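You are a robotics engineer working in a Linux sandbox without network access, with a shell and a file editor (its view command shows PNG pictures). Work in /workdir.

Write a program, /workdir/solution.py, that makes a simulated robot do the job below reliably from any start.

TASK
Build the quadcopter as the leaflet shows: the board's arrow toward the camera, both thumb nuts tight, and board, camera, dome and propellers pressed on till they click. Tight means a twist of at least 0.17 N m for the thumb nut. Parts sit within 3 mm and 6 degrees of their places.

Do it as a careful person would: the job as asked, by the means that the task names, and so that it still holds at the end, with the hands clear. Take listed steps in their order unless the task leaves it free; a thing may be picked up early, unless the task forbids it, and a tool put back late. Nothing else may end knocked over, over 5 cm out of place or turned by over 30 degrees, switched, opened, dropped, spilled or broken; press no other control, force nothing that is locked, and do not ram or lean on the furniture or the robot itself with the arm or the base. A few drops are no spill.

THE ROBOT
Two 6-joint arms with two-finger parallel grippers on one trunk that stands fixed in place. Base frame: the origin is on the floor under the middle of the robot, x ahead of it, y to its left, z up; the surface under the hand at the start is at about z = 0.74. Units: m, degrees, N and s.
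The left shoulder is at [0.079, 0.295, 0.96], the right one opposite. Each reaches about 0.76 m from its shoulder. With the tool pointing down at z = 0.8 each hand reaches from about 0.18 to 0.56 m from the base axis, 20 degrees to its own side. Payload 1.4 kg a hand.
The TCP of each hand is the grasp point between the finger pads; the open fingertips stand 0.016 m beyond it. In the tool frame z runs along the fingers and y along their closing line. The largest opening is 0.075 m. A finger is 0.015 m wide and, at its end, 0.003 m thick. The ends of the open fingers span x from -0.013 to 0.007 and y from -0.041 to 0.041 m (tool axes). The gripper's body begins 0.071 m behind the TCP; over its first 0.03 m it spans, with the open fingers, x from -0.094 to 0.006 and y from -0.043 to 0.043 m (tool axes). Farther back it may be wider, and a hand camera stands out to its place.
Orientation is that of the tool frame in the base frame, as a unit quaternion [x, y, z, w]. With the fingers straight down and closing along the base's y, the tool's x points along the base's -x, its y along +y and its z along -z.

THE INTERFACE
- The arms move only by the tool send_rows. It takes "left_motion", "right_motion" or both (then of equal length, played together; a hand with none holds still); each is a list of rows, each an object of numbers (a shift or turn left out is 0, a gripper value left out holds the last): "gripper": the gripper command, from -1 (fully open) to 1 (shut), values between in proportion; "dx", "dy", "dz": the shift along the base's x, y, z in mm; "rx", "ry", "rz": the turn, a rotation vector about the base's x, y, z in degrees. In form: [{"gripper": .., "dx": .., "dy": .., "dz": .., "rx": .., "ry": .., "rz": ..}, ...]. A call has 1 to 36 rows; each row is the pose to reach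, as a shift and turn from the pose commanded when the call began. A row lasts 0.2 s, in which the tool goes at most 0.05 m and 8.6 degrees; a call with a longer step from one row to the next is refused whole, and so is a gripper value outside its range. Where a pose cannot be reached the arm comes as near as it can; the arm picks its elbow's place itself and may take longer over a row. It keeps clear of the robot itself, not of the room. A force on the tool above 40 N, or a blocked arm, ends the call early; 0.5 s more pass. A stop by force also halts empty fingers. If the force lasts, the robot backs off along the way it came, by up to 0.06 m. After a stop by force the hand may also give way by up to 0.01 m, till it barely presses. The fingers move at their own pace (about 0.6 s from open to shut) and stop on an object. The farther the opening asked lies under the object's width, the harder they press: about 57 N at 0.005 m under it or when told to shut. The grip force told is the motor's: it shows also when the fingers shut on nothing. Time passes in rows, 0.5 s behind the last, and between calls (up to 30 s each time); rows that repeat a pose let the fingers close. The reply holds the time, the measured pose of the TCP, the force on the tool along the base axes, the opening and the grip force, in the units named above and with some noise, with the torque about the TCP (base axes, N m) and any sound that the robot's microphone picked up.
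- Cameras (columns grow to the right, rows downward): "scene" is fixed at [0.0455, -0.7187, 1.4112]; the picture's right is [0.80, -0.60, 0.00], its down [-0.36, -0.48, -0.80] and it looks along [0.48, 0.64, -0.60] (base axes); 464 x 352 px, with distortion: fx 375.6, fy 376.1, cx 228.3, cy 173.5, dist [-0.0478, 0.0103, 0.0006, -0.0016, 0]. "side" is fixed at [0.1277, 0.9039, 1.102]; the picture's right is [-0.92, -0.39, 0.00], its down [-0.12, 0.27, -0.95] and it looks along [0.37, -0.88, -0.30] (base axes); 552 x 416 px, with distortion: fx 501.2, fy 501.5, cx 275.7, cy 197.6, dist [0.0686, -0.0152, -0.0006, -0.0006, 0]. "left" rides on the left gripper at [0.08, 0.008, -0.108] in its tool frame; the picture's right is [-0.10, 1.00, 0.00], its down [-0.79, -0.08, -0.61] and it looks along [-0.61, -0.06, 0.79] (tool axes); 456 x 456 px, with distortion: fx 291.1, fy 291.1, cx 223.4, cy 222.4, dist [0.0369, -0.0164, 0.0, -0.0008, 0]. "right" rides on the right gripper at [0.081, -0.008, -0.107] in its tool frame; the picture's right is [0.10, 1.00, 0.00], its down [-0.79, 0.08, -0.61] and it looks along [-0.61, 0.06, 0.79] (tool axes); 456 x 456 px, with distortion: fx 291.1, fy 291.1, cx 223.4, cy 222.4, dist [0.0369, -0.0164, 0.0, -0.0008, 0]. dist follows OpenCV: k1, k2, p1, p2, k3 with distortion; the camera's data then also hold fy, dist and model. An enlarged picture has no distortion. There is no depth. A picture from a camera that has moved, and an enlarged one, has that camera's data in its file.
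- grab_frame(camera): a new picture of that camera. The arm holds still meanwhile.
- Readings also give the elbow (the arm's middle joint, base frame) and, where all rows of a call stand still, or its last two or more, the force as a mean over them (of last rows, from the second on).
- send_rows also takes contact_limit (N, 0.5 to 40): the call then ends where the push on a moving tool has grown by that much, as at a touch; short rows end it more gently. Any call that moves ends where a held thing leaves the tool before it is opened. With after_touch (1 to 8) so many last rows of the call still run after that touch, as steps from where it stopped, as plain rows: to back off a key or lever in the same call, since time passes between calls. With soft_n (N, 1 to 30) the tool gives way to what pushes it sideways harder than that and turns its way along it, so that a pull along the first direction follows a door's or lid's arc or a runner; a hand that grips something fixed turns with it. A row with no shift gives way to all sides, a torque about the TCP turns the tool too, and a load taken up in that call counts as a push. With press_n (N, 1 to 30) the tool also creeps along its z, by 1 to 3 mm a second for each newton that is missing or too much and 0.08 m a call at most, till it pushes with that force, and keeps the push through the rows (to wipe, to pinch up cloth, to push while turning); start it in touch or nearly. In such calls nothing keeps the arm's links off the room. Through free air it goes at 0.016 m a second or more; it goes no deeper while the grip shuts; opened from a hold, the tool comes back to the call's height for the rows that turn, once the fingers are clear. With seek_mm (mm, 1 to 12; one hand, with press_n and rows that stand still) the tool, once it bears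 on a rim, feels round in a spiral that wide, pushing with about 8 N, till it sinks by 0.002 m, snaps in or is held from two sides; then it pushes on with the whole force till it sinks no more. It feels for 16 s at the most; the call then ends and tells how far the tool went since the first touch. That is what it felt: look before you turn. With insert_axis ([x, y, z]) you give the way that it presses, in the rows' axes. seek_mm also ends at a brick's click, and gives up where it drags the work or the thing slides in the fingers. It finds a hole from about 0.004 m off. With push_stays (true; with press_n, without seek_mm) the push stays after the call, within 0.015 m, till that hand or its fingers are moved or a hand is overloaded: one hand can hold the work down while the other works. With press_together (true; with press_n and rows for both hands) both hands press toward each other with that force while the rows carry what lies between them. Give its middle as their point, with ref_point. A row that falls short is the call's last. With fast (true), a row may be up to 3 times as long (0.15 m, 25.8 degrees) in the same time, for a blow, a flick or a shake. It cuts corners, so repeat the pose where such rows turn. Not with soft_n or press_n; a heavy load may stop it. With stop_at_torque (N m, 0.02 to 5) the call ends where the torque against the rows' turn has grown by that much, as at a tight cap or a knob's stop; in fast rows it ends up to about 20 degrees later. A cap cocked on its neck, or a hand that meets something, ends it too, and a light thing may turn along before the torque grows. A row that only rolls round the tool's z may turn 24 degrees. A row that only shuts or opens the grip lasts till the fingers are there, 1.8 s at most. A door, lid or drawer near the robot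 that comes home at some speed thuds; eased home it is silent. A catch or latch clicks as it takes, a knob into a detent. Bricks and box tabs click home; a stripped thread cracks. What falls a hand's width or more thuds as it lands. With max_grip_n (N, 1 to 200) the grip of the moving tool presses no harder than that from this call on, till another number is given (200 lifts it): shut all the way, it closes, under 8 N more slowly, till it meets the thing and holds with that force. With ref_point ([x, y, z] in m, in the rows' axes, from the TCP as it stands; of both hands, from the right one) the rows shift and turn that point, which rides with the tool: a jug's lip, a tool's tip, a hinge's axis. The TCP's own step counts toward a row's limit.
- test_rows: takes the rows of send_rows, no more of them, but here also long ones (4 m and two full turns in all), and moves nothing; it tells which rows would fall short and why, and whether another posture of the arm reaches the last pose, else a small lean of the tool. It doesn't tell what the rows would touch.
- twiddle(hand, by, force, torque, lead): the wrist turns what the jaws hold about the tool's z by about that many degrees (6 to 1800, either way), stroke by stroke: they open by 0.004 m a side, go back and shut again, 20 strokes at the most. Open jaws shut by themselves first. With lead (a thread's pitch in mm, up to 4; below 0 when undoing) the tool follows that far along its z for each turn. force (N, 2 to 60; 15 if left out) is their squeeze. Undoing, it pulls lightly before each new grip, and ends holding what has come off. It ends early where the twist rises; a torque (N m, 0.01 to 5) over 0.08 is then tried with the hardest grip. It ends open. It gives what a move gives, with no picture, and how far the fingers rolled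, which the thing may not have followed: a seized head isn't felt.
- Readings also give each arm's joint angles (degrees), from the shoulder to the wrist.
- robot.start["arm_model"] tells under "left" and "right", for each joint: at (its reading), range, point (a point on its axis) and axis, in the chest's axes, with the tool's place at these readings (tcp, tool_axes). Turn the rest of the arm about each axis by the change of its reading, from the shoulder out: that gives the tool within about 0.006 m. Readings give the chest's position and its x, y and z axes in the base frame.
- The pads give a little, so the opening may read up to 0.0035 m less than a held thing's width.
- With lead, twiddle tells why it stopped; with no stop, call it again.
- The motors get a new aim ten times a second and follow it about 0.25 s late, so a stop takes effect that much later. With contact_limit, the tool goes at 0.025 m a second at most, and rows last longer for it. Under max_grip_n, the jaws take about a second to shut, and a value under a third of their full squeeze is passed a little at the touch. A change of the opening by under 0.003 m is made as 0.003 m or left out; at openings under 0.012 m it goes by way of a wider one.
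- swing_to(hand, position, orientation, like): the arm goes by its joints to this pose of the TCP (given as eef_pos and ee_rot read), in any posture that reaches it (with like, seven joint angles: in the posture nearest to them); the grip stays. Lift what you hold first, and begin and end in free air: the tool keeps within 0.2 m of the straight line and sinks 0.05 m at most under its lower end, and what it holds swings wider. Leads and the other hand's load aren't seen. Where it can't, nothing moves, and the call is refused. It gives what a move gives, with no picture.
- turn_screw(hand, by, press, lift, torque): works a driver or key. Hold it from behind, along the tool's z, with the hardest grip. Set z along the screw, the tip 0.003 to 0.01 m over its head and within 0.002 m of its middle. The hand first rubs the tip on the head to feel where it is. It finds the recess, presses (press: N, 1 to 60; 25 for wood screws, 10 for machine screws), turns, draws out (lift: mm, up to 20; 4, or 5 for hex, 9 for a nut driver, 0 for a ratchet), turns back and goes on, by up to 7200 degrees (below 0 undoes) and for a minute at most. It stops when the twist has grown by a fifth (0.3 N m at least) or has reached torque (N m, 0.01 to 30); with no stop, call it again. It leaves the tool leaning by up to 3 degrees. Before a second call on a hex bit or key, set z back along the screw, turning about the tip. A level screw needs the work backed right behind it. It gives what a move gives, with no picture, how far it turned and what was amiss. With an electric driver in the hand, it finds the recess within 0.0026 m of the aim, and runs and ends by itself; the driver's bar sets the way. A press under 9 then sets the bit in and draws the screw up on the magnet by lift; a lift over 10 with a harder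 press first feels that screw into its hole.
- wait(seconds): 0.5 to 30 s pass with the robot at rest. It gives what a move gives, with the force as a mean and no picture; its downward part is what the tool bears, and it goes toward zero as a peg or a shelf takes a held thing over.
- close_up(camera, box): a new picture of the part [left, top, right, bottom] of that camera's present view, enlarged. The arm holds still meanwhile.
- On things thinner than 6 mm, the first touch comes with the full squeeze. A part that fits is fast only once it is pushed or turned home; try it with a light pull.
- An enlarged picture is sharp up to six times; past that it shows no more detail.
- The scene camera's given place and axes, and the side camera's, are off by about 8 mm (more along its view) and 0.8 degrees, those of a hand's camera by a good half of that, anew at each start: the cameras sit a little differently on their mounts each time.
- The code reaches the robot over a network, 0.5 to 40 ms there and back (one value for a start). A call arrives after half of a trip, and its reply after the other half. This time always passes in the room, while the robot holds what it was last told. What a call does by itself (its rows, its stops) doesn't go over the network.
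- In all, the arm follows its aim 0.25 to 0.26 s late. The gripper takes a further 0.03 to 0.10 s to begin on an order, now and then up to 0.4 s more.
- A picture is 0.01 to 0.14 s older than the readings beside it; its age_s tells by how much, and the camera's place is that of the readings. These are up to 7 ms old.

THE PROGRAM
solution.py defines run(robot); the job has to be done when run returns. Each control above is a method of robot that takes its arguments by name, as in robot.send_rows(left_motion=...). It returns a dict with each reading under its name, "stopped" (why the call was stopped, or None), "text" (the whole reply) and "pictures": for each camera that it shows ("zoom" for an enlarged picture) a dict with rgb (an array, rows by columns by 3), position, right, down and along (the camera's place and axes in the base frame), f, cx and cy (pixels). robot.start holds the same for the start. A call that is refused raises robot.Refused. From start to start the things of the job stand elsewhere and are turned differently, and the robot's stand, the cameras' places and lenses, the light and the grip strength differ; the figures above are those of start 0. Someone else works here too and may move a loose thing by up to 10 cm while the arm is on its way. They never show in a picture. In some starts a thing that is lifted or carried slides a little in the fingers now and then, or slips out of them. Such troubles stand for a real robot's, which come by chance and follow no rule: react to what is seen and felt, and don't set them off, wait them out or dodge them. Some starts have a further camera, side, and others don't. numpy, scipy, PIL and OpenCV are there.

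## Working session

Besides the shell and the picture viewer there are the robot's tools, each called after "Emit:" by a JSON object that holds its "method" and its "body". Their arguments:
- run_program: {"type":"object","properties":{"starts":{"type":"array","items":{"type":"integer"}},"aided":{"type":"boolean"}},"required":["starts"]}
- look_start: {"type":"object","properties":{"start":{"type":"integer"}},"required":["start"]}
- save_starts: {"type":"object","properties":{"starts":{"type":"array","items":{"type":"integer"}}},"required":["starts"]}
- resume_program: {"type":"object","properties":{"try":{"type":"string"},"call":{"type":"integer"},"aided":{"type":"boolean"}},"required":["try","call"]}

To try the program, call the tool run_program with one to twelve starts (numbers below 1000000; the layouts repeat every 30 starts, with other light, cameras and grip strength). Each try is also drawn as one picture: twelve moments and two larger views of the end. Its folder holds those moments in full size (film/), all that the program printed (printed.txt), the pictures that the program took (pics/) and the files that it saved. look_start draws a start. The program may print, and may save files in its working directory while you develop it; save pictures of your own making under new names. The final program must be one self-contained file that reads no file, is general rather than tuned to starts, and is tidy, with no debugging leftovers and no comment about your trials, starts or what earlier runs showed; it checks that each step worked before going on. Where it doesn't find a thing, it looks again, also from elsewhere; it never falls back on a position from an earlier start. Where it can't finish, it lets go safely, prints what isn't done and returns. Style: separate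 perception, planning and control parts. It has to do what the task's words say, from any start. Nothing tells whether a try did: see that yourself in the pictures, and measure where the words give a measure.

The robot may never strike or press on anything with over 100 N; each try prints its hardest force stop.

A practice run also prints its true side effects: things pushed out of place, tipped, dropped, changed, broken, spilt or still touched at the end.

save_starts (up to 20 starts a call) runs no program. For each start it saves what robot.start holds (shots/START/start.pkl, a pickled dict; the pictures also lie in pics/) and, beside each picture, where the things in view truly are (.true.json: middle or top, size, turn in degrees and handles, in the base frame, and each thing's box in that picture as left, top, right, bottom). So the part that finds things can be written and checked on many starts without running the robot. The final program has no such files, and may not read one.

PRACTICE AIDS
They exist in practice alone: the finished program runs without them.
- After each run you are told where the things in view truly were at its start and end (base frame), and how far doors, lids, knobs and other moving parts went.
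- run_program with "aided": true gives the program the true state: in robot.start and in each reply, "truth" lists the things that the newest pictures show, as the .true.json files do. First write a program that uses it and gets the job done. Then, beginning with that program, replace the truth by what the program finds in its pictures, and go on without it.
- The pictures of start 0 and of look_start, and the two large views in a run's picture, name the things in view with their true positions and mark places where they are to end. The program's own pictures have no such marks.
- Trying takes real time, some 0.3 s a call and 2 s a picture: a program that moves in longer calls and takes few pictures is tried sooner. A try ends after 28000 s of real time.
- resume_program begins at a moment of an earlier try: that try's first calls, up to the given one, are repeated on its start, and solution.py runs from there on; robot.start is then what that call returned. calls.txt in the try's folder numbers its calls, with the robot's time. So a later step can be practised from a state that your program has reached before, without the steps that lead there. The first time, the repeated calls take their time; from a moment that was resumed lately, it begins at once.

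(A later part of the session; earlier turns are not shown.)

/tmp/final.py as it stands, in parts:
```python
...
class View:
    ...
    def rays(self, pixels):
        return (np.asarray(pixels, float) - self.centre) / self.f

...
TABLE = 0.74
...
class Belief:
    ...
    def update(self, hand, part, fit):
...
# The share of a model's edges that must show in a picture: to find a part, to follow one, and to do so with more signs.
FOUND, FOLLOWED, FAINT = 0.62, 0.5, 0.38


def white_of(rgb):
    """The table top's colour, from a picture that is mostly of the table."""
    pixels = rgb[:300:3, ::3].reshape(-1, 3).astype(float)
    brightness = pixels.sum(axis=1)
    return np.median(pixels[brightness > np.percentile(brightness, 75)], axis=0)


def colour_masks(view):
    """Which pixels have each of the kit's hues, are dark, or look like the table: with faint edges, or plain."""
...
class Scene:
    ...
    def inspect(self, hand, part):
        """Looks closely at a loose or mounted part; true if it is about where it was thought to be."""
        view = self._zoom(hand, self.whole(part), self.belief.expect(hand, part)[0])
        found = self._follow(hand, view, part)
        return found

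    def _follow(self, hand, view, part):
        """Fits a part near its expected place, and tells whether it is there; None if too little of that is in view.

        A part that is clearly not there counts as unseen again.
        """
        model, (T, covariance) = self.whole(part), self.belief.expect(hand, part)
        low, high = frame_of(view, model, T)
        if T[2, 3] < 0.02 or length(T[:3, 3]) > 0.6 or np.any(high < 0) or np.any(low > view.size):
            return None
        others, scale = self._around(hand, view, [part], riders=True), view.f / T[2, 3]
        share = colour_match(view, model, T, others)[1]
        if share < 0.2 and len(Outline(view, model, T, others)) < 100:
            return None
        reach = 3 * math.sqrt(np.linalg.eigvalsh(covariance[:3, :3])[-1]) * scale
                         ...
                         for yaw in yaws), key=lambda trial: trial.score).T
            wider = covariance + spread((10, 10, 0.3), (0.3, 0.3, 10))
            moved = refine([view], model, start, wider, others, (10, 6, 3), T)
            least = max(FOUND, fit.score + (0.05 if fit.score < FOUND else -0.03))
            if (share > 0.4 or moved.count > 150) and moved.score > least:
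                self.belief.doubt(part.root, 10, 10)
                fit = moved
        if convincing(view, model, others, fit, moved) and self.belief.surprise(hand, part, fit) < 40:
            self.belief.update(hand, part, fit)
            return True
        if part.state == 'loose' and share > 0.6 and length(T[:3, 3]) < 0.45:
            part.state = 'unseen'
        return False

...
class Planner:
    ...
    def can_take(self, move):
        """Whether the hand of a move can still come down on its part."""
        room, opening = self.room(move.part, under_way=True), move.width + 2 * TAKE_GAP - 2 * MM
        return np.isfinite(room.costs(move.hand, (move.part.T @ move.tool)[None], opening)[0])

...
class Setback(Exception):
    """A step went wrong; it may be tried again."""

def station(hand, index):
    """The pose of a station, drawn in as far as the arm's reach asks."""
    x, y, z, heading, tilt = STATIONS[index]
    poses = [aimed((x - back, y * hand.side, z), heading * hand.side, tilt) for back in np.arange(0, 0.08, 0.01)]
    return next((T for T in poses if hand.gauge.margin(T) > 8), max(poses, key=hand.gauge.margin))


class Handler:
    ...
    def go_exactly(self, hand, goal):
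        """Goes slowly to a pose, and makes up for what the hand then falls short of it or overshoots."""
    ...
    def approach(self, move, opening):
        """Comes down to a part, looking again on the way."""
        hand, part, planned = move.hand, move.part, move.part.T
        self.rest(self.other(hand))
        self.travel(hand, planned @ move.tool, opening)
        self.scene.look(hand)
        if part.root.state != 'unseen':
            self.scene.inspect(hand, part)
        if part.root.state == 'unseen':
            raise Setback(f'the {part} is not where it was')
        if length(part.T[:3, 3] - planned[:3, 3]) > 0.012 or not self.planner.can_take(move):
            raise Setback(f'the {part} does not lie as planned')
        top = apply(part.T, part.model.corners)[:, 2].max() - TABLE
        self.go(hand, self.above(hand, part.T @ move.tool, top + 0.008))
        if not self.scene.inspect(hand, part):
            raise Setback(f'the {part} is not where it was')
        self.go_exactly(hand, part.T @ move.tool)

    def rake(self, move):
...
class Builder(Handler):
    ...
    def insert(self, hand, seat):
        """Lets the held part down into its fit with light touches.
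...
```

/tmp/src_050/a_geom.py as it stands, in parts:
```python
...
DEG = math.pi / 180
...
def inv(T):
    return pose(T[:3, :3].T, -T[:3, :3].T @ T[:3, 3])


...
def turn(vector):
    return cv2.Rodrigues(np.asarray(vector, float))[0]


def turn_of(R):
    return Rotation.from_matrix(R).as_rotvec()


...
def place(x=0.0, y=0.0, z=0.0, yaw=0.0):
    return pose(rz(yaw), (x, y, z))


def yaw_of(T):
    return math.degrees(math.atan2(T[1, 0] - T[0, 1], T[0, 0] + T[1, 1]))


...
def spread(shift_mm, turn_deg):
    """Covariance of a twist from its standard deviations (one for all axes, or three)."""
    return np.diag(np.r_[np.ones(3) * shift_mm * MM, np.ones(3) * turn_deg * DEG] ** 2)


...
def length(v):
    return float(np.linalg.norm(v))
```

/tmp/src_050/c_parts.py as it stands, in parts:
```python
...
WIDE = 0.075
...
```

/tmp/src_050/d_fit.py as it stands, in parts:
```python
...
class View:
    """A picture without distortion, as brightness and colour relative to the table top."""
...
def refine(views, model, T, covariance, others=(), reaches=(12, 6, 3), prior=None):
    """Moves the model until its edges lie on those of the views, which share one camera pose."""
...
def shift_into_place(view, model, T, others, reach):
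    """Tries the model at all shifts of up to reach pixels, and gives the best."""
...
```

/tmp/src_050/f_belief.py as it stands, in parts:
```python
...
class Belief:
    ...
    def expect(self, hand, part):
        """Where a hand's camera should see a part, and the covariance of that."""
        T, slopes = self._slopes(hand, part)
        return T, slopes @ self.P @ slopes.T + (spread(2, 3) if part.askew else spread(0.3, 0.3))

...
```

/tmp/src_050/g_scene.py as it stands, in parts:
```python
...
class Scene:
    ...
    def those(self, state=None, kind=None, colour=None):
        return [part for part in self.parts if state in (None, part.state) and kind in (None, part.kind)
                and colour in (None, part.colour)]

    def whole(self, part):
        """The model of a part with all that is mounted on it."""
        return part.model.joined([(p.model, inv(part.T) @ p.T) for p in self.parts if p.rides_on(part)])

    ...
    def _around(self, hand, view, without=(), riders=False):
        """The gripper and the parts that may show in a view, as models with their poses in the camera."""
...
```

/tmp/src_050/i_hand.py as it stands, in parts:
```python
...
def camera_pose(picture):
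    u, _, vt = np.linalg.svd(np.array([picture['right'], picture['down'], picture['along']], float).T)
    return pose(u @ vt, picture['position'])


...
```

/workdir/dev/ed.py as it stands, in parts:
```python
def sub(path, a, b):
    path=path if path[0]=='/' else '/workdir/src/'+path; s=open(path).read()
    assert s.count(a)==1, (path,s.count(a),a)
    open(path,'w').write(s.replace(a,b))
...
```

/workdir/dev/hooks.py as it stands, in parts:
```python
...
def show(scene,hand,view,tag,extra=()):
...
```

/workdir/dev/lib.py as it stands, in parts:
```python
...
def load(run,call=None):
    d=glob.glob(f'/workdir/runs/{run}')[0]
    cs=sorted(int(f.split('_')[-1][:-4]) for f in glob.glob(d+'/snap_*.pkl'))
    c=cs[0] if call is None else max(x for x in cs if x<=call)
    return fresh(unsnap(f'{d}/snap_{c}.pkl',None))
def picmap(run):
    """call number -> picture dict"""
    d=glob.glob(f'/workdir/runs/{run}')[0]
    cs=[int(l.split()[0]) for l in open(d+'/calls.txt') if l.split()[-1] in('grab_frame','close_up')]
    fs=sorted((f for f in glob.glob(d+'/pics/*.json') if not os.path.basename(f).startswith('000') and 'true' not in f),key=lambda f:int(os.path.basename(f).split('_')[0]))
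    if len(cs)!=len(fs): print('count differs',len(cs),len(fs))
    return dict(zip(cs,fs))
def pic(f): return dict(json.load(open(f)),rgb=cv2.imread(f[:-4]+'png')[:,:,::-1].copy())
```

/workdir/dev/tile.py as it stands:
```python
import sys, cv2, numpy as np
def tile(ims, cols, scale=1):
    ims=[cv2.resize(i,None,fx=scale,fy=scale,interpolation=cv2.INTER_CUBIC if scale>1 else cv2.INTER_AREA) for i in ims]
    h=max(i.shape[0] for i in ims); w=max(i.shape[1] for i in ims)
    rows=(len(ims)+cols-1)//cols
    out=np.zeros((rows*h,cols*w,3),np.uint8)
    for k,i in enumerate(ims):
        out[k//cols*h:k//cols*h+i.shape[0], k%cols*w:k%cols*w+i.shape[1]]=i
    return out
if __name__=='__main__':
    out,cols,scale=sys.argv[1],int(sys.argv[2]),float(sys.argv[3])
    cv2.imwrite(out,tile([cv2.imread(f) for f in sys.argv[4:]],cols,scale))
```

```bash
cd /workdir; cat src/b_solid.py src/f_belief.py
```

```text
# ======================================================================================
# Perception: solid models
# ======================================================================================

# Colours as a share of the table top's red, green and blue.
COLOURS = {
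    'table': (0.95, 0.95, 0.95), 'white': (1.0, 1.01, 1.1), 'steel': (0.7, 0.72, 0.8), 'grey': (0.37, 0.4, 0.47),
    'black': (0.17, 0.17, 0.2), 'gripper': (0.25, 0.25, 0.28), 'hole': (0.3, 0.2, 0.22), 'red': (0.8, 0.22, 0.27),
    'orange': (1.05, 0.52, 0.23), 'yellow': (0.95, 0.75, 0.2), 'brass': (0.6, 0.45, 0.15), 'green': (0.18, 0.45, 0.23),
    'teal': (0.2, 0.58, 0.72), 'blue': (0.2, 0.4, 0.87), 'purple': (0.5, 0.3, 0.87),
}
# Brightness and two amplified colour differences.
TO_FEATURE = np.array([[1 / 3, 1 / 3, 1 / 3], [1.2, -1.2, 0], [0.6, 0.6, -1.2]], np.float32)


class Solid:
    """A convex body, given as stacked rings of corners in mm, each counter-clockwise.

    Its edges are 'all' to be seen, only those 'round' its axis, only its 'outline', only its 'top' ring, or 'none'.
    """

    def __init__(self, rings, colour, edges='all'):
        self.rings = np.asarray(rings, float)
        self.colour, self.edges = colour, edges

    def moved(self, T):
        return Solid(apply(T, self.rings * MM) / MM, self.colour, self.edges)

    def turned(self, yaw):
        return self.moved(place(yaw=yaw))


def prism(outline, z0, z1, colour, edges='all'):
    return Solid([[(x, y, z) for x, y in outline] for z in (z0, z1)], colour, edges)


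def rectangle(x0, x1, y0, y1):
    return [(x0, y0), (x1, y0), (x1, y1), (x0, y1)]


def cut_rectangle(a, b, cut):
    return [(-a + cut, -b), (a - cut, -b), (a, -b + cut), (a, b - cut), (a - cut, b), (-a + cut, b), (-a, b - cut),
            (-a, -b + cut)]


def circle(x, y, radius, corners=20, phase=0.0):
    angles = phase * DEG + np.arange(corners) * 2 * math.pi / corners
    return np.c_[x + radius * np.cos(angles), y + radius * np.sin(angles)]


def box(x0, x1, y0, y1, z0, z1, colour, edges='all'):
    return prism(rectangle(x0, x1, y0, y1), z0, z1, colour, edges)


def lathe(x, y, profile, colour, corners=20, edges='round'):
    return Solid([np.c_[circle(x, y, r, corners), np.full(corners, z)] for r, z in profile], colour, edges)


def patch(outline, z, colour):
    return prism(outline, z - 0.05, z + 0.05, colour, 'top')


def bow(x, inner, outer, start, end, z0, z1, colour, pieces):
    """A ring, or a piece of one, as a row of convex wedges."""
    a = np.linspace(start, end, pieces + 1) * DEG
    ends = [[(x + r * math.cos(t), r * math.sin(t)) for r in (inner, outer)] for t in a]
    return [prism([p[0], p[1], q[1], q[0]], z0, z1, colour) for p, q in zip(ends, ends[1:])]


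class Model:
    """Solids joined into one rigid body, with its faces and edges in flat arrays (m)."""

    def __init__(self, solids):
        corners, normals, offsets, edges = [], [], [], []
        self.first_corner, self.first_face = [0], [0]
        for solid in solids:
            rings = solid.rings * MM
            normal, anchor = self._faces(rings)
            rows = self._edges(rings.shape[0], rings.shape[1], solid.edges)
            edges.append(rows + np.array([self.first_corner[-1]] * 2 + [self.first_face[-1]] * 2 + [0]))
            corners.append(rings.reshape(-1, 3))
            normals.append(normal)
            offsets.append(np.sum(normal * anchor, axis=1))
            self.first_corner.append(self.first_corner[-1] + len(corners[-1]))
            self.first_face.append(self.first_face[-1] + len(normal))
        self.corners, self.normals = np.vstack(corners), np.vstack(normals)
        self.offsets, self.edges = np.concatenate(offsets), np.vstack(edges)
        self.first_corner, self.first_face = np.array(self.first_corner), np.array(self.first_face)
        self.features = np.array([COLOURS[s.colour] for s in solids]) @ TO_FEATURE.T
        bend = np.sum(self.normals[self.edges[:, 2]] * self.normals[self.edges[:, 3]], axis=1)
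        self.crease = (self.edges[:, 4] > 0) & (bend < 0.9)

    def joined(self, pieces):
        """This model with others fixed to it, given as (model, pose) pairs."""
        whole = copy.copy(self)
        for model, T in pieces:
            normals, corners, faces = model.normals @ T[:3, :3].T, len(whole.corners), len(whole.normals)
            added = {'corners': apply(T, model.corners), 'normals': normals, 'features': model.features,
                     'edges': model.edges + np.array([corners, corners, faces, faces, 0]), 'crease': model.crease,
                     'first_corner': model.first_corner[1:] + corners, 'first_face': model.first_face[1:] + faces,
                     'offsets': model.offsets + normals @ T[:3, 3]}
            for name, values in added.items():
                setattr(whole, name, np.concatenate([getattr(whole, name), values]))
        return whole

    def hulls(self, points):
        """Splits an array with a row for each corner into one for each solid."""
        return np.split(points, self.first_corner[1:-1])

    @staticmethod
    def _faces(rings):
        after = np.roll(rings, -1, axis=1)
        sides = np.cross(after[1:] - rings[:-1], rings[1:] - after[:-1]).reshape(-1, 3)
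        middles = ((rings[:-1] + rings[1:] + after[:-1] + after[1:]) / 4).reshape(-1, 3)
        bottom, top = (np.cross(rings[k] - rings[k, 0], after[k] - rings[k, 0]).sum(axis=0) for k in (0, -1))
        normals = np.vstack([sides, -bottom, top])
        return (normals / np.linalg.norm(normals, axis=1, keepdims=True),
                np.vstack([middles, rings[0].mean(axis=0), rings[-1].mean(axis=0)]))

    @staticmethod
    def _edges(levels, n, kind):
        """Rows of: two corners, the two faces that meet there, and whether that may show as a crease."""
        rows, bottom = [], (levels - 1) * n
        for k in {'none': [], 'top': [levels - 1]}.get(kind, range(levels)):
            for i in range(n):
                below = bottom if k == 0 else (k - 1) * n + i
                above = bottom + 1 if k == levels - 1 else k * n + i
                rows.append((k * n + i, k * n + (i + 1) % n, below, above, kind != 'outline'))
                if k < levels - 1:
                    rows.append((k * n + i, (k + 1) * n + i, k * n + (i - 1) % n, k * n + i, kind == 'all'))
        return np.array(rows, int).reshape(-1, 5)

    def cast(self, T, rays):
        """Depth, solid and normal of what rays (x, y at depth 1) meet; T is the model's pose in the camera."""
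        depth, solid, normal = np.full(len(rays), np.inf), np.full(len(rays), -1), np.zeros((len(rays), 3))
        seen = apply(T, self.corners)
        flat = seen[:, :2] / np.maximum(seen[:, 2:], 0.005)
        low, high = np.minimum.reduceat(flat, self.first_corner[:-1]), np.maximum.reduceat(flat, self.first_corner[:-1])
        x, y = rays[:, :1], rays[:, 1:]
        ray, body = np.nonzero((x >= low[:, 0]) & (x <= high[:, 0]) & (y >= low[:, 1]) & (y <= high[:, 1]))
        if not len(ray):
            return depth, solid, normal
        normals = self.normals @ T[:3, :3].T
        offsets = self.offsets + normals @ T[:3, 3]
        counts = np.diff(self.first_face)[body]
        starts = np.cumsum(counts) - counts
        face = np.arange(counts.sum()) + np.repeat(self.first_face[body] - starts, counts)
        which = np.repeat(ray, counts)
        slope = normals[face, 0] * rays[which, 0] + normals[face, 1] * rays[which, 1] + normals[face, 2] + 1e-15
        t = offsets[face] / slope
        entering = np.where(slope < 0, t, -np.inf)
        enter = np.maximum.reduceat(entering, starts)
        leave = np.minimum.reduceat(np.where(slope > 0, t, np.inf), starts)
        through = np.maximum.reduceat(np.where(entering == np.repeat(enter, counts), face, -1), starts)
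        hits = np.nonzero((enter < leave) & (enter > 0))[0]
        hits = hits[np.argsort(-enter[hits])]
        depth[ray[hits]], solid[ray[hits]], normal[ray[hits]] = enter[hits], body[hits], normals[through[hits]]
        return depth, solid, normal


def cast_all(bodies, rays):
    """Depth, body, colour features and normal of what each ray meets first among (model, pose) pairs."""
    depth, body, normal = np.full(len(rays), 9.0), np.full(len(rays), -1), np.zeros((len(rays), 3))
    feature = np.tile(TO_FEATURE @ COLOURS['table'], (len(rays), 1))
    for index, (model, T) in enumerate(bodies):
        d, solid, n = model.cast(T, rays)
        nearer = d < depth
        depth[nearer], body[nearer], normal[nearer] = d[nearer], index, n[nearer]
        feature[nearer] = model.features[solid[nearer]]
    return depth, body, feature, normal


# ======================================================================================
# Perception: what is believed about the parts and the arms
# ======================================================================================

SOLIDS = {'hub': hub_solids, 'camera': camera_solids, 'board': board_solids, 'arm': arm_solids, 'plate': plate_solids,
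          'nut': nut_solids, 'guard': guard_solids, 'prop': prop_solids, 'battery': battery_solids, 'dome': dome_solids}
KIT = [('hub', 'grey', 1), ('plate', 'black', 1), ('battery', 'teal', 1), ('arm', 'red', 2), ('arm', 'white', 2),
       ('guard', 'yellow', 4), ('prop', 'blue', 2), ('prop', 'orange', 2), ('board', 'green', 1), ('camera', 'red', 1),
       ('nut', 'purple', 2), ('dome', 'white', 1)]
# The turn after which a part looks the same again; 0 for round ones.
PERIODS = {'plate': 180, 'battery': 180, 'prop': 180, 'nut': 0, 'dome': 0}


def lies_of(model, period):
    """The ways in which a model may lie at z = 0: upright, on a side that does not leave it too high, upside down."""
    sides = {0: [rx(90)], 180: [rx(90), ry(90)]}.get(period, [rx(90), rx(-90), ry(90), ry(-90)])
    turns = [np.eye(3), *[R for R in sides if np.ptp(model.corners @ R[2]) < 0.045], rx(180)]
    return [pose(R, (0, 0, -(model.corners @ R[2]).min())) for R in turns]


class Part:
    """A piece of the kit. It is 'unseen', 'loose' on the table, 'held' by a hand, or 'mounted' on another part."""

    def __init__(self, kind, colour):
        self.kind, self.colour, self.period = kind, colour, PERIODS.get(kind, 360)
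        self.model = Model(SOLIDS[kind](colour))
        self.lies = lies_of(self.model, self.period)
        self.state, self.parent, self.local, self.sought = 'unseen', None, None, False

    def __str__(self):
        return f'{self.colour} {self.kind}'

    @property
    def T(self):
        return self.local if self.parent is None else self.parent.T @ self.local

    @property
    def middle(self):
        return apply(self.T, (self.model.corners.min(axis=0) + self.model.corners.max(axis=0)) / 2)

    @property
    def root(self):
        return self.parent.root if isinstance(self.parent, Part) else self

    @property
    def askew(self):
        """Whether it is loose, but does not stand upright on the table."""
        return self.state == 'loose' and (tilt_of(self.local) > 1 or self.local[2, 3] > TABLE + 1 * MM)

    @property
    def fallen(self):
        return self.state == 'loose' and tilt_of(self.local) > 20

    def lie_at(self, T):
        """Notes where it lies loose; if that is nearly upright on the table, it is taken to be so exactly."""
        upright = tilt_of(T) < 5 and T[2, 3] < TABLE + 5 * MM
        self.state, self.parent, self.local = 'loose', None, place(*T[:2, 3], TABLE, yaw_of(T)) if upright else T

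    def rides_on(self, other):
        return self.parent is other or (isinstance(self.parent, Part) and self.parent.rides_on(other))


class Belief:
    """A Kalman filter over both arms' errors and over each part's shift and turn on what carries it.

    A part that lies askew has more freedom than that, and is simply taken to be where it was last seen.
    """

    def __init__(self, hands, parts):
        sizes = [len(Gauge.DOUBT)] * len(hands) + [3] * len(parts)
        ends = np.cumsum(sizes)
        self.span = {thing: np.arange(end - size, end) for thing, size, end in zip([*hands, *parts], sizes, ends)}
        self.P = np.diag(np.r_[np.tile(Gauge.DOUBT, len(hands)), np.zeros(3 * len(parts))] ** 2)
        self.last = {hand: hand.angles for hand in hands}

    def forget(self, part, shift_mm, turn_deg):
        """Drops what is known of a part's place, but for the given doubt."""
        self.P[self.span[part], :] = self.P[:, self.span[part]] = 0
        self.doubt(part, shift_mm, turn_deg)

    def doubt(self, part, shift_mm, turn_deg):
        span = self.span[part]
        self.P[span, span] += np.array([shift_mm * MM, shift_mm * MM, turn_deg * DEG]) ** 2

    def note_move(self, hand):
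        """Lets the passing part of an arm's error fade as its joints move."""
        travel = length(hand.angles - self.last[hand])
        if travel > 0.05:
            kept, play = 0.85 * math.exp(-travel / 20), self.span[hand][Gauge.PLAY]
            hand.gauge.error[Gauge.PLAY] *= kept
            self.P[play, :] *= kept
            self.P[:, play] *= kept
            self.P[play, play] += (1 - kept ** 2) * Gauge.DOUBT[Gauge.PLAY] ** 2
            self.P[self.span[hand], self.span[hand]] += (0.01 * Gauge.DOUBT) ** 2 * min(1.0, travel / 30)
            self.last[hand] = hand.angles

    def _slopes(self, hand, part):
        """A part's pose in a hand's camera, and its twist there for each entry of the state."""
        tool, arm = hand.gauge.truly(hand.angles)
        T, slopes, link = part.T, np.zeros((6, len(self.P))), part
        slopes[:, self.span[hand]] = -adjoint(inv(T) @ tool) @ arm
        while link is not None:
            slopes[:, self.span[link]] = adjoint(inv(T) @ link.T @ pose(link.local[:3, :3].T))[:, [0, 1, 5]]
            link = link.parent
        return inv(tool @ hand.mount) @ T, slopes

    def expect(self, hand, part):
        """Where a hand's camera should see a part, and the covariance of that."""
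        T, slopes = self._slopes(hand, part)
        return T, slopes @ self.P @ slopes.T + (spread(2, 3) if part.askew else spread(0.3, 0.3))

    def _weigh(self, hand, part, fit):
        T, slopes = self._slopes(hand, part)
        covariance = np.linalg.inv(fit.information + np.linalg.inv(spread(100, 60)))
        miss = twist_of(inv(T) @ fit.T) + covariance @ fit.pull
        noise = 4 * covariance + spread(0.25, (0.4, 0.4, 0.3 if part.period else 180))
        return miss, slopes, slopes @ self.P @ slopes.T + noise + spread(2, 3) * part.askew

    def surprise(self, hand, part, fit):
        """The squared Mahalanobis distance of a fit from what was expected."""
        miss, _, total = self._weigh(hand, part, fit)
        return float(miss @ np.linalg.solve(total, miss))

    def update(self, hand, part, fit):
        if part.askew:
            part.lie_at(hand.T @ hand.mount @ fit.T)
            self.forget(part, 2, 3)
            return
        miss, slopes, total = self._weigh(hand, part, fit)
        total = total * max(1.0, miss @ np.linalg.solve(total, miss) / 12)
        gain = np.linalg.solve(total, slopes @ self.P).T
        step, shrink = gain @ miss, gain @ slopes @ self.P
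        self.P -= (shrink + shrink.T) / 2
        for thing, span in self.span.items():
            if not isinstance(thing, Part):
                thing.gauge.error += step[span]
            elif thing.state in ('loose', 'mounted'):
                dx, dy, yaw = step[span]
                thing.local = pose(turn([0, 0, yaw]) @ thing.local[:3, :3], thing.local[:3, 3] + (dx, dy, 0))
```

```bash
cd /workdir; export OMP_NUM_THREADS=1 OPENBLAS_NUM_THREADS=1; grep -E "MOVE" runs/048_start178/log.txt | head -8 | cut -c1-160; grep -E " confirm " runs/048_start178/log.txt | head -30| cut -c1-160; grep -E " try .*(board|camera|hub)" runs/048_start178/log.txt | head | cut -c1-160; ls runs/048_start178 | grep -E "inspect" | head -8; cat dev/hooks.py dev/xl.py
```

```text
97 104s MOVE black plate right 1.98 tilt 0.00 [ 40.16 -14.78] [ 45. -42.] 60.00 aside
117 122s MOVE teal battery right 0.71 tilt 0.00 [39.88 -3.  ] [ 49. -24.] 120.00 aside
137 139s MOVE green board left 1.23 tilt 0.00 [29.61 -0.46] [43. 18.] -30.00 aside
158 160s MOVE grey hub right 1.13 tilt 0.00 [55.15 -8.39] [35.5 -4. ] -90.00 aside
179 182s MOVE red camera left 1.02 tilt 0.00 [43.36  9.62] [29.91 -3.92] -90.44 seat
190 196s MOVE red camera left 4.75 tilt 16.00 [47.1   1.66] [29.96 -3.87] -90.42 seat
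228 238s MOVE green board left 0.84 tilt 0.00 [43.11 17.98] [35.62 -3.89] -90.01 seat
262 270s MOVE blue prop left 4.12 tilt 0.00 [23.38 10.06] [39. 20.] 150.00 aside
10 8s confirm grey hub 0.75 821.00 (0.97 1.00) 4.95
11 8s confirm yellow guard 0.84 785.20 (0.98 1.00) 1.45
12 8s confirm yellow guard 0.83 800.20 (0.99 1.00) 0.11
13 8s confirm red camera 0.75 241.80 (0.94 1.00) 1.38
14 8s confirm purple nut 0.87 107.20 (0.94 1.00) 0.19
15 8s confirm white dome 0.68 72.80 (1.00 1.00) 0.87
22 17s confirm black plate 0.71 444.80 (0.94 0.94) 1.34
23 17s confirm red arm 0.83 543.40 (0.90 1.00) 0.31
24 17s confirm blue prop 0.72 251.00 (0.98 1.00) 1.37
25 17s confirm orange prop 0.76 218.00 (0.98 1.00) 0.29
26 17s confirm green board 0.88 290.80 (0.95 1.00) 1.68
46 44s confirm teal battery 0.90 334.00 (0.89 0.97) 4.71
47 44s confirm yellow guard 0.80 602.60 (0.97 0.61) 0.88
54 52s confirm red arm 0.84 603.20 (0.87 1.00) 0.72
55 52s confirm purple nut 0.76 93.00 (0.99 0.60) 0.67
62 62s confirm white arm 0.78 370.00 (0.97 0.97) 1.59
63 62s confirm yellow guard 0.84 627.80 (1.00 1.00) 1.48
64 62s confirm blue prop 0.79 204.40 (0.98 1.00) 0.20
65 62s confirm orange prop 0.77 239.40 (0.99 1.00) 1.60
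97 104s confirm white arm 0.81 484.60 (0.97 1.00) 0.74
190 196s confirm red camera 0.78 210.60 (0.95 1.00) 1.92
9 8s try left grey hub [55.54 -8.75 72.57] 86.66 0.44 0.73 245.20 0.94 1.00
12 8s try left red camera [43.62  9.26 73.99] -171.71 0.80 0.75 56.60 0.87 1.00
25 17s try left green board [29.63 -0.26 74.01] -51.18 0.85 0.91 65.20 0.87 1.00
189 196s try left red camera [47.    1.62 73.99] 176.20 0.73 0.81 49.40 0.81 1.00
o0101_inspect.jpg
o0103_inspect.jpg
o0121_inspect.jpg
o0123_inspect.jpg
o0142_inspect.jpg
o0144_inspect.jpg
o0163_inspect.jpg
o0165_inspect.jpg
import pickle, os, sys, time, traceback
U=np.array([MM]*3+[DEG]*3)
np.set_printoptions(linewidth=250,suppress=True,precision=2)
class Enough(Exception): pass
class DEV: stop=1e9; calls=0; t=0.0; f=None; n=0; show=True
def fmt(x):
    if isinstance(x,(float,np.floating)): return f'{x:.2f}'
    if isinstance(x,tuple): return '('+' '.join(fmt(y) for y in x)+')'
    if isinstance(x,dict) and 'text' in x:
        extra=[l for l in x['text'].split('\n') if not any(l.startswith(k+':') for k in x if k not in('stopped',))]
        return f"stopped={x.get('stopped')} "+' | '.join(extra)[:700]+' '+' '.join(f"{k}={v}" for k,v in x.items() if k not in('text','pictures','stopped','t') and not k.startswith(('left_','right_','chest')))
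    return str(x)
def log(*a):
    if DEV.f is None: DEV.f=open('log.txt','a',buffering=1)
    if a[0]=='Q': a=a[:5]+tuple(' '.join(f'{v:.3f}' for v in x) for x in a[5:])
    if a[0]=='rows': r=a[4]; h=a[1]; a=a+('F',r[h+'_force'],'M',r[h+'_torque'],'w',r[h+'_width'])
    DEV.f.write(f'{DEV.calls} {DEV.t:.0f}s '+' '.join(fmt(x) for x in a)+'\n')
def show(scene,hand,view,tag,extra=()):
    if not DEV.show: return
    im=np.clip(view.rgb*np.array([190,185,170]),0,255).astype(np.uint8)[:,:,::-1].copy()
    items=scene._around(hand,view)+list(extra)
    for k,(m,T) in enumerate(items):
        o=Outline(view,m,T,[x for j,x in enumerate(items) if j!=k],spacing=4)
        for q,s in zip(view.pixels(apply(T,o.points)).round().astype(int),o.signed): im[q[1],q[0]]=(0,255,0) if s else (255,0,255)
    cv2.putText(im,f'{DEV.calls} {tag}',(4,448),0,.5,(0,255,255))
    cv2.imwrite(f'o{DEV.calls:04d}_{tag}.jpg',im,[1,92,cv2.IMWRITE_JPEG_SAMPLING_FACTOR,cv2.IMWRITE_JPEG_SAMPLING_FACTOR_444])
class Spy:
    def __init__(s,r): s._r=r; s.start=r.start; s.Refused=r.Refused
    def __getattr__(s,k):
        f=getattr(s._r,k)
        def g(**kw):
            DEV.calls+=1; r=f(**kw); DEV.t=r.get('t',DEV.t); return r
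        return g
class Pk(pickle.Pickler):
    def persistent_id(s,o):
        if isinstance(o,Spy): return 'robot'
        if isinstance(o,type) and globals().get(o.__name__) is o and o.__module__==Spy.__module__: return 'C'+o.__name__
def snap(b,name):
    for h in b.hands:
        h.zoom=None
        if h.view is not None: h.view._smooth,h.view._fields={},{}
    with open(f'snap_{name}.pkl','wb') as f: Pk(f,2).dump((b,DEV.calls))
    log('SNAP',name)
def unsnap(path,robot):
    class Up(pickle.Unpickler):
        def persistent_load(s,p): return robot if p=='robot' else globals()[p[1:]]
    b,DEV.calls=Up(open(path,'rb')).load(); b.troubles=(Setback,robot.Refused if robot else Setback); return b
def checkpoint(b,shaken=False):
    if b.planner and not shaken:
        t=b.troubles; b.troubles=None; snap(b,str(DEV.calls)); b.troubles=t
        if DEV.calls>DEV.stop: raise Enough
def fresh(b):
    for p in b.scene.parts: p.model=Model(SOLIDS[p.kind](p.colour)); p.lies=lies_of(p.model,p.period)
    b.planner.grips={p.kind:Grips.of_loose(p,upright_holds(p.kind),np.eye(4)) for p in {p.kind:p for p in b.scene.parts}.values()}
    if not hasattr(b,'steps'): b.steps=leaflet(b.scene.hub)
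    for st in b.steps:
        for s in st: s.entry,s.rest=np.array(FITS[s.kind])*MM
    for h in b.hands:
        for k,v in dict(clicked=False,pressing=False,balks=0,width=None,zoom=None,swaying=False).items():
            if not hasattr(h,k): setattr(h,k,v)
    for p in b.scene.parts:
        if not hasattr(p,'sought'): p.sought=False
    if not isinstance(getattr(b.scene,'hints',None),dict): b.scene.hints={str(p):[] for p in b.scene.parts}
    if not hasattr(b.planner,'failures'): b.planner.failures=[]
    if not hasattr(b.scene,'bare'): b.scene.bare=b.planner.unknown.heights<TABLE
    if not hasattr(b,'running'): b.running={h:[0.08] for h in b.hands}
    return b
def side(robot,p,w=.16,cam='side'):
    pic=robot.start['pictures'].get(cam) or robot.grab_frame(camera=cam)['pictures'][cam]
    robot.start['pictures'][cam]=pic
    q=apply(inv(camera_pose(pic)),p); u=q[:2]/q[2]*pic['f']+(pic['cx'],pic['cy']); r=w/2*pic['f']/q[2]
    z=robot.close_up(camera=cam,box=[int(u[0]-r),int(u[1]-r*.7),int(u[0]+r),int(u[1]+r*.7)])['pictures']['zoom']
    cv2.imwrite(f's{DEV.calls:04d}.jpg',z['rgb'][:,:,::-1])
def remap(b,d):
    """dev: rebuild the table map of an old snapshot from its survey pictures"""
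    import glob,json
    fs=sorted(glob.glob(d+'/pics/*.json'))[:120]; js=[json.load(open(f)) for f in fs]; out=[]
    for hand,angles,vote in b.scene.glimpses[:40]:
        c=[(np.abs(hand.linkage.solve(camera_pose(p)@inv(hand.told_mount))-angles).max(),f,p) for f,p in zip(fs,js) if f.endswith(hand.name+'.json')]
        e,f,p=min(c,key=lambda x:x[0])
        if e<.3: out.append((hand,angles,colour_masks(View(dict(p,rgb=cv2.imread(f[:-4]+'png')[:,:,::-1]),hand.white))['plain']))
    b.scene.glimpses=out; b.scene.map_table(); site=b.planner.site; b.planner=Planner(b.scene); b.planner.site=site
```

```bash
cd /workdir; export OMP_NUM_THREADS=1 OPENBLAS_NUM_THREADS=1; cat > /tmp/q.py <<'E'
exec(open('/workdir/dev/lib.py').read())
import re
def log(*a): pass
for d in sorted(glob.glob('/workdir/runs/'+sys.argv[1])):
    run=os.path.basename(d); pm=picmap(run); L=open(d+'/log.txt').read().split('\n'); jobs=[]; hand=None
    ins=sorted(int(os.path.basename(f)[1:5]) for f in glob.glob(d+'/o*_inspect.jpg'))
    first=min(int(f.split('_')[-1][:-4]) for f in glob.glob(d+'/snap_*.pkl'))
    for l in L:
        w=l.split()
        if len(w)<6: continue
        if w[2]=='try': hand=w[3]
        if w[2]=='confirm' and w[4] in('hub','board','camera') and int(w[0])<first and float(w[5])>.62: jobs.append((int(w[0]),first,hand,w[4],'confirm'))
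        if w[2]=='MOVE' and w[4] in('hub','board','camera'): jobs+=[(c,int(w[0]),w[5],w[4],'inspect') for c in ins if int(w[0])<c<int(w[0])+9]
    for c,s,hn,kind,tag in jobs:
        b=load(run,s); h=[x for x in b.hands if x.name==hn][0]; p=b.scene.those(None,kind)[0]
        if p.state!='loose' or c not in pm: continue
        P=pic(pm[c]); h.read=camera_pose(P)@inv(h.told_mount); h.opening=WIDE if tag=='confirm' else {'hub':.03,'board':.06,'camera':.045}[kind]
        v=View(P,h.white); T=b.scene.belief.expect(h,p)[0]; others=b.scene._around(h,v,[p],riders=True); m=b.scene.whole(p)
        T=shift_into_place(v,m,T,others,40).T; T=refine([v],m,T,spread(3,3),others,(12,8,5,3)).T
        t=time.time(); fs=[refine([v],m,T@place(yaw=y),spread(1,2),others,(8,5,3)) for y in(0,90,180,270)]
        s=np.array([f.score for f in fs]); print(run[-3:],c,tag,kind,s,'margin %.2f'%(s[0]-s[1:].max()),'dist %.2f'%T[2,3],'%.2fs'%(time.time()-t),flush=True)
E
(python3 /tmp/q.py '048_start1[78]*' > /tmp/q1.txt &) ; python3 /tmp/q.py '04[68]_start1[69]*' > /tmp/q2.txt; sleep 20; cat /tmp/q1.txt /tmp/q2.txt | awk '{for(i=1;i<=NF;i++) if($i=="margin") m=$(i+1); print $4,$3,m}' | sort -k1,2 -k3n | awk '{k=$1" "$2; if(k!=p){printf "\n%s:",k;p=k} printf " %s",$3}'; echo; head -12 /tmp/q1.txt
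```

```text
board confirm: 0.09 0.09 0.09 0.10 0.11 0.12 0.12 0.13 0.13 0.13 0.13 0.14 0.14 0.14 0.15 0.15 0.17
board inspect: 0.10 0.10 0.11 0.12 0.12 0.12 0.15 0.15 0.15 0.17
camera confirm: 0.11 0.12 0.15 0.16 0.17 0.18 0.18 0.19 0.19 0.20 0.20 0.22 0.29 0.31 0.33 0.34 0.34
camera inspect: -0.01 0.00 0.10 0.12 0.12 0.15 0.16 0.16 0.16 0.16 0.16 0.16 0.16 0.16 0.16 0.16 0.16 0.16 0.17 0.17 0.17 0.17 0.17 0.17 0.17 0.18 0.18 0.18 0.18 0.18 0.19 0.20 0.21 0.21 0.21 0.22 0.25 0.31 0.31
hub confirm: 0.31 0.31 0.32 0.32 0.33 0.33 0.33 0.33 0.33 0.33 0.35 0.35 0.36 0.36 0.36 0.37 0.37
hub inspect: 0.33 0.34 0.35 0.35 0.35 0.36 0.36 0.36 0.36 0.37 0.37 0.37 0.37 0.37 0.38 0.38 0.38 0.39 0.39 0.41 0.41 0.42 0.42 0.42
178 10 confirm hub [0.75 0.36 0.44 0.41] margin 0.31 dist 0.41 0.07s
178 13 confirm camera [0.75 0.17 0.54 0.19] margin 0.22 dist 0.28 0.03s
178 26 confirm board [0.88 0.65 0.78 0.64] margin 0.09 dist 0.35 0.03s
178 142 inspect board [0.87 0.66 0.75 0.65] margin 0.12 dist 0.22 0.03s
178 144 inspect board [0.87 0.67 0.78 0.65] margin 0.10 dist 0.17 0.02s
178 163 inspect hub [0.8  0.44 0.45 0.44] margin 0.35 dist 0.25 0.08s
178 165 inspect hub [0.79 0.43 0.44 0.43] margin 0.35 dist 0.24 0.07s
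178 184 inspect camera [0.75 0.24 0.58 0.23] margin 0.17 dist 0.22 0.02s
178 186 inspect camera [0.01 0.01 0.01 0.01] margin -0.01 dist 0.18 0.03s
178 194 inspect camera [0.77 0.2  0.65 0.17] margin 0.12 dist 0.20 0.02s
178 196 inspect camera [0.82 0.25 0.7  0.25] margin 0.12 dist 0.17 0.03s
179 10 confirm hub [0.86 0.49 0.49 0.51] margin 0.35 dist 0.37 0.07s
```

```bash
cd /workdir; export OMP_NUM_THREADS=1 OPENBLAS_NUM_THREADS=1; cat > /tmp/e.py <<'E'
import sys; sys.path.insert(0,'/workdir/dev')
from ed import *
sub('g_scene',"""FOUND, FOLLOWED, FAINT = 0.62, 0.5, 0.38
""","""FOUND, FOLLOWED, FAINT = 0.62, 0.5, 0.38
# The parts whose outline is much the same after a quarter turn.
SQUARISH = ('hub', 'board', 'camera')
""")
sub('g_scene',"""        found = self._follow(hand, view, part)
        show(self, hand, view, 'inspect')
        return found
""","""        found = self._follow(hand, view, part)
        if found:
            self._check_heading(hand, view, part)
        show(self, hand, view, 'inspect')
        return found

    def _check_heading(self, hand, view, part):
        \"\"\"Tests a loose, squarish part at its other quarter turns in an enlarged view, and keeps the best.\"\"\"
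        if part.kind in SQUARISH and part.state == 'loose':
            T, others = self.belief.expect(hand, part)[0], self._around(hand, view, [part], riders=True)
            scores = [refine([view], self.whole(part), T @ place(yaw=yaw), spread(1, 2), others, (8, 5, 3)).score
                      for yaw in (0, 90, 180, 270)]
            log('heading', part, np.array(scores))
            if max(scores) > scores[0] + 0.04:
                part.local = part.local @ place(yaw=90 * np.argmax(scores))
""")
sub('g_scene',"""                self.belief.update(hand, part, fit)
                return True
        part.local = last
""","""                self.belief.update(hand, part, fit)
                self._check_heading(hand, zoom, part)
                return True
        part.local = last
""")
sub('j_job',"""        if length(part.T[:3, 3] - planned[:3, 3]) > 0.012 or not self.planner.can_take(move):
            raise Setback(f'the {part} does not lie as planned')
""","""        if not alike(part.T, planned, 0.012) or not self.planner.can_take(move):
            raise Setback(f'the {part} does not lie as planned')
""")
sub('j_job',"""        if not self.scene.inspect(hand, part):
            raise Setback(f'the {part} is not where it was')
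        self.go_exactly(hand, part.T @ move.tool)
""","""        if not self.scene.inspect(hand, part) or not alike(part.T, planned, 0.03):
            raise Setback(f'the {part} is not where it was')
        self.go_exactly(hand, part.T @ move.tool)
""")
sub('j_job',"""def station(hand, index):""","""def alike(a, b, distance):
    \"\"\"Whether two poses lie within a distance of each other, and less than an eighth of a turn apart.\"\"\"
    return length((a - b)[:3, 3]) < distance and length(turn_of(a[:3, :3].T @ b[:3, :3])) < 45 * DEG


def station(hand, index):""")
E
python3 /tmp/e.py; cat dev/ed.py; python3 dev/final.py; cat src/a_geom.py | sed -n 1,40p
cat > /tmp/q.py <<'E'
exec(open('/workdir/dev/lib.py').read())
b=load('048_start178'); pm=picmap('050_start202'); m=b.scene.those(None,'board')[0].model
white=white_of(pic(pm[224])['rgb'])
for c in (225,227,280,282):
    P=pic(pm[c]); v=View(P,white); cam=camera_pose(P); g=np.argwhere(colour_masks(v)['green']).mean(axis=0)[::-1]
    r=cam[:3,:3]@np.r_[v.rays(g),1]; at=cam[:3,3]+r*(0.75-cam[2,3])/r[2]
    fs=[refine([v],m,shift_into_place(v,m,inv(cam)@place(*at[:2],TABLE,y),[],30).T,spread(8,8),[],(12,8,5,3)) for y in range(0,360,15)]
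    T=max(fs,key=lambda f:f.score).T
    print(c,round(yaw_of(cam@T)),np.array([refine([v],m,T@place(yaw=y),spread(1,2),[],(8,5,3)).score for y in(0,90,180,270)]))
E
python3 /tmp/q.py
```

```text
def sub(path, a, b):
    path=path if path[0]=='/' else '/workdir/src/'+path; s=open(path).read()
    assert s.count(a)==1, (path,s.count(a),a)
    open(path,'w').write(s.replace(a,b))
def cut(path, a, b, new):
    """replace from the start of a up to (not including) b"""
    path=path if path[0]=='/' else '/workdir/src/'+path; s=open(path).read()
    assert s.count(a)==1, (path,s.count(a),a)
    i=s.index(a); j=s.index(b,i+1) if b else len(s)
    open(path,'w').write(s[:i]+new+s[j:])
2490 lines
unused ['run']
undefined []
"""Builds the kit quadcopter as its leaflet shows.

Perception: every part has a solid model whose edges are fitted to the hand cameras' pictures.
Planning:   chooses where to build, which hand and grip to use, and where to set things aside.
Control:    closes the loop on the readings and on the fitted poses, and checks every step.
"""
import contextlib
import copy
import functools
import itertools
import math

import cv2
import numpy as np
from scipy.spatial.transform import Rotation

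# ======================================================================================
# Geometry
# ======================================================================================

MM = 1e-3
DEG = math.pi / 180


def pose(rotation=None, position=(0, 0, 0)):
    T = np.eye(4)
    if rotation is not None:
        T[:3, :3] = rotation
    T[:3, 3] = position
    return T


def inv(T):
    return pose(T[:3, :3].T, -T[:3, :3].T @ T[:3, 3])


def apply(T, points):
    return np.asarray(points, float) @ T[:3, :3].T + T[:3, 3]


225 123 [0.91 0.67 0.78 0.68]
227 123 [0.92 0.65 0.78 0.67]
280 -150 [0.87 0.67 0.75 0.67]
282 -150 [0.87 0.68 0.77 0.68]Traceback (most recent call last):
  File "/tmp/e.py", line 3, in <module>
    sub('g_scene',"""FOUND, FOLLOWED, FAINT = 0.62, 0.5, 0.38
    ~~~^^^^^^^^^^^^^^^^^^^^^^^^^^^^^^^^^^^^^^^^^^^^^^^^^^^^^^
    ""","""FOUND, FOLLOWED, FAINT = 0.62, 0.5, 0.38
    ^^^^^^^^^^^^^^^^^^^^^^^^^^^^^^^^^^^^^^^^^^^^^^^
    # The parts whose outline is much the same after a quarter turn.
    ^^^^^^^^^^^^^^^^^^^^^^^^^^^^^^^^^^^^^^^^^^^^^^^^^^^^^^^^^^^^^^^^
    SQUARISH = ('hub', 'board', 'camera')
    ^^^^^^^^^^^^^^^^^^^^^^^^^^^^^^^^^^^^^
    """)
    ^^^^
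  File "/workdir/dev/ed.py", line 2, in sub
    path=path if path[0]=='/' else '/workdir/src/'+path; s=open(path).read()
                                                           ~~~~^^^^^^
FileNotFoundError: [Errno 2] No such file or directory: '/workdir/src/g_scene'
```

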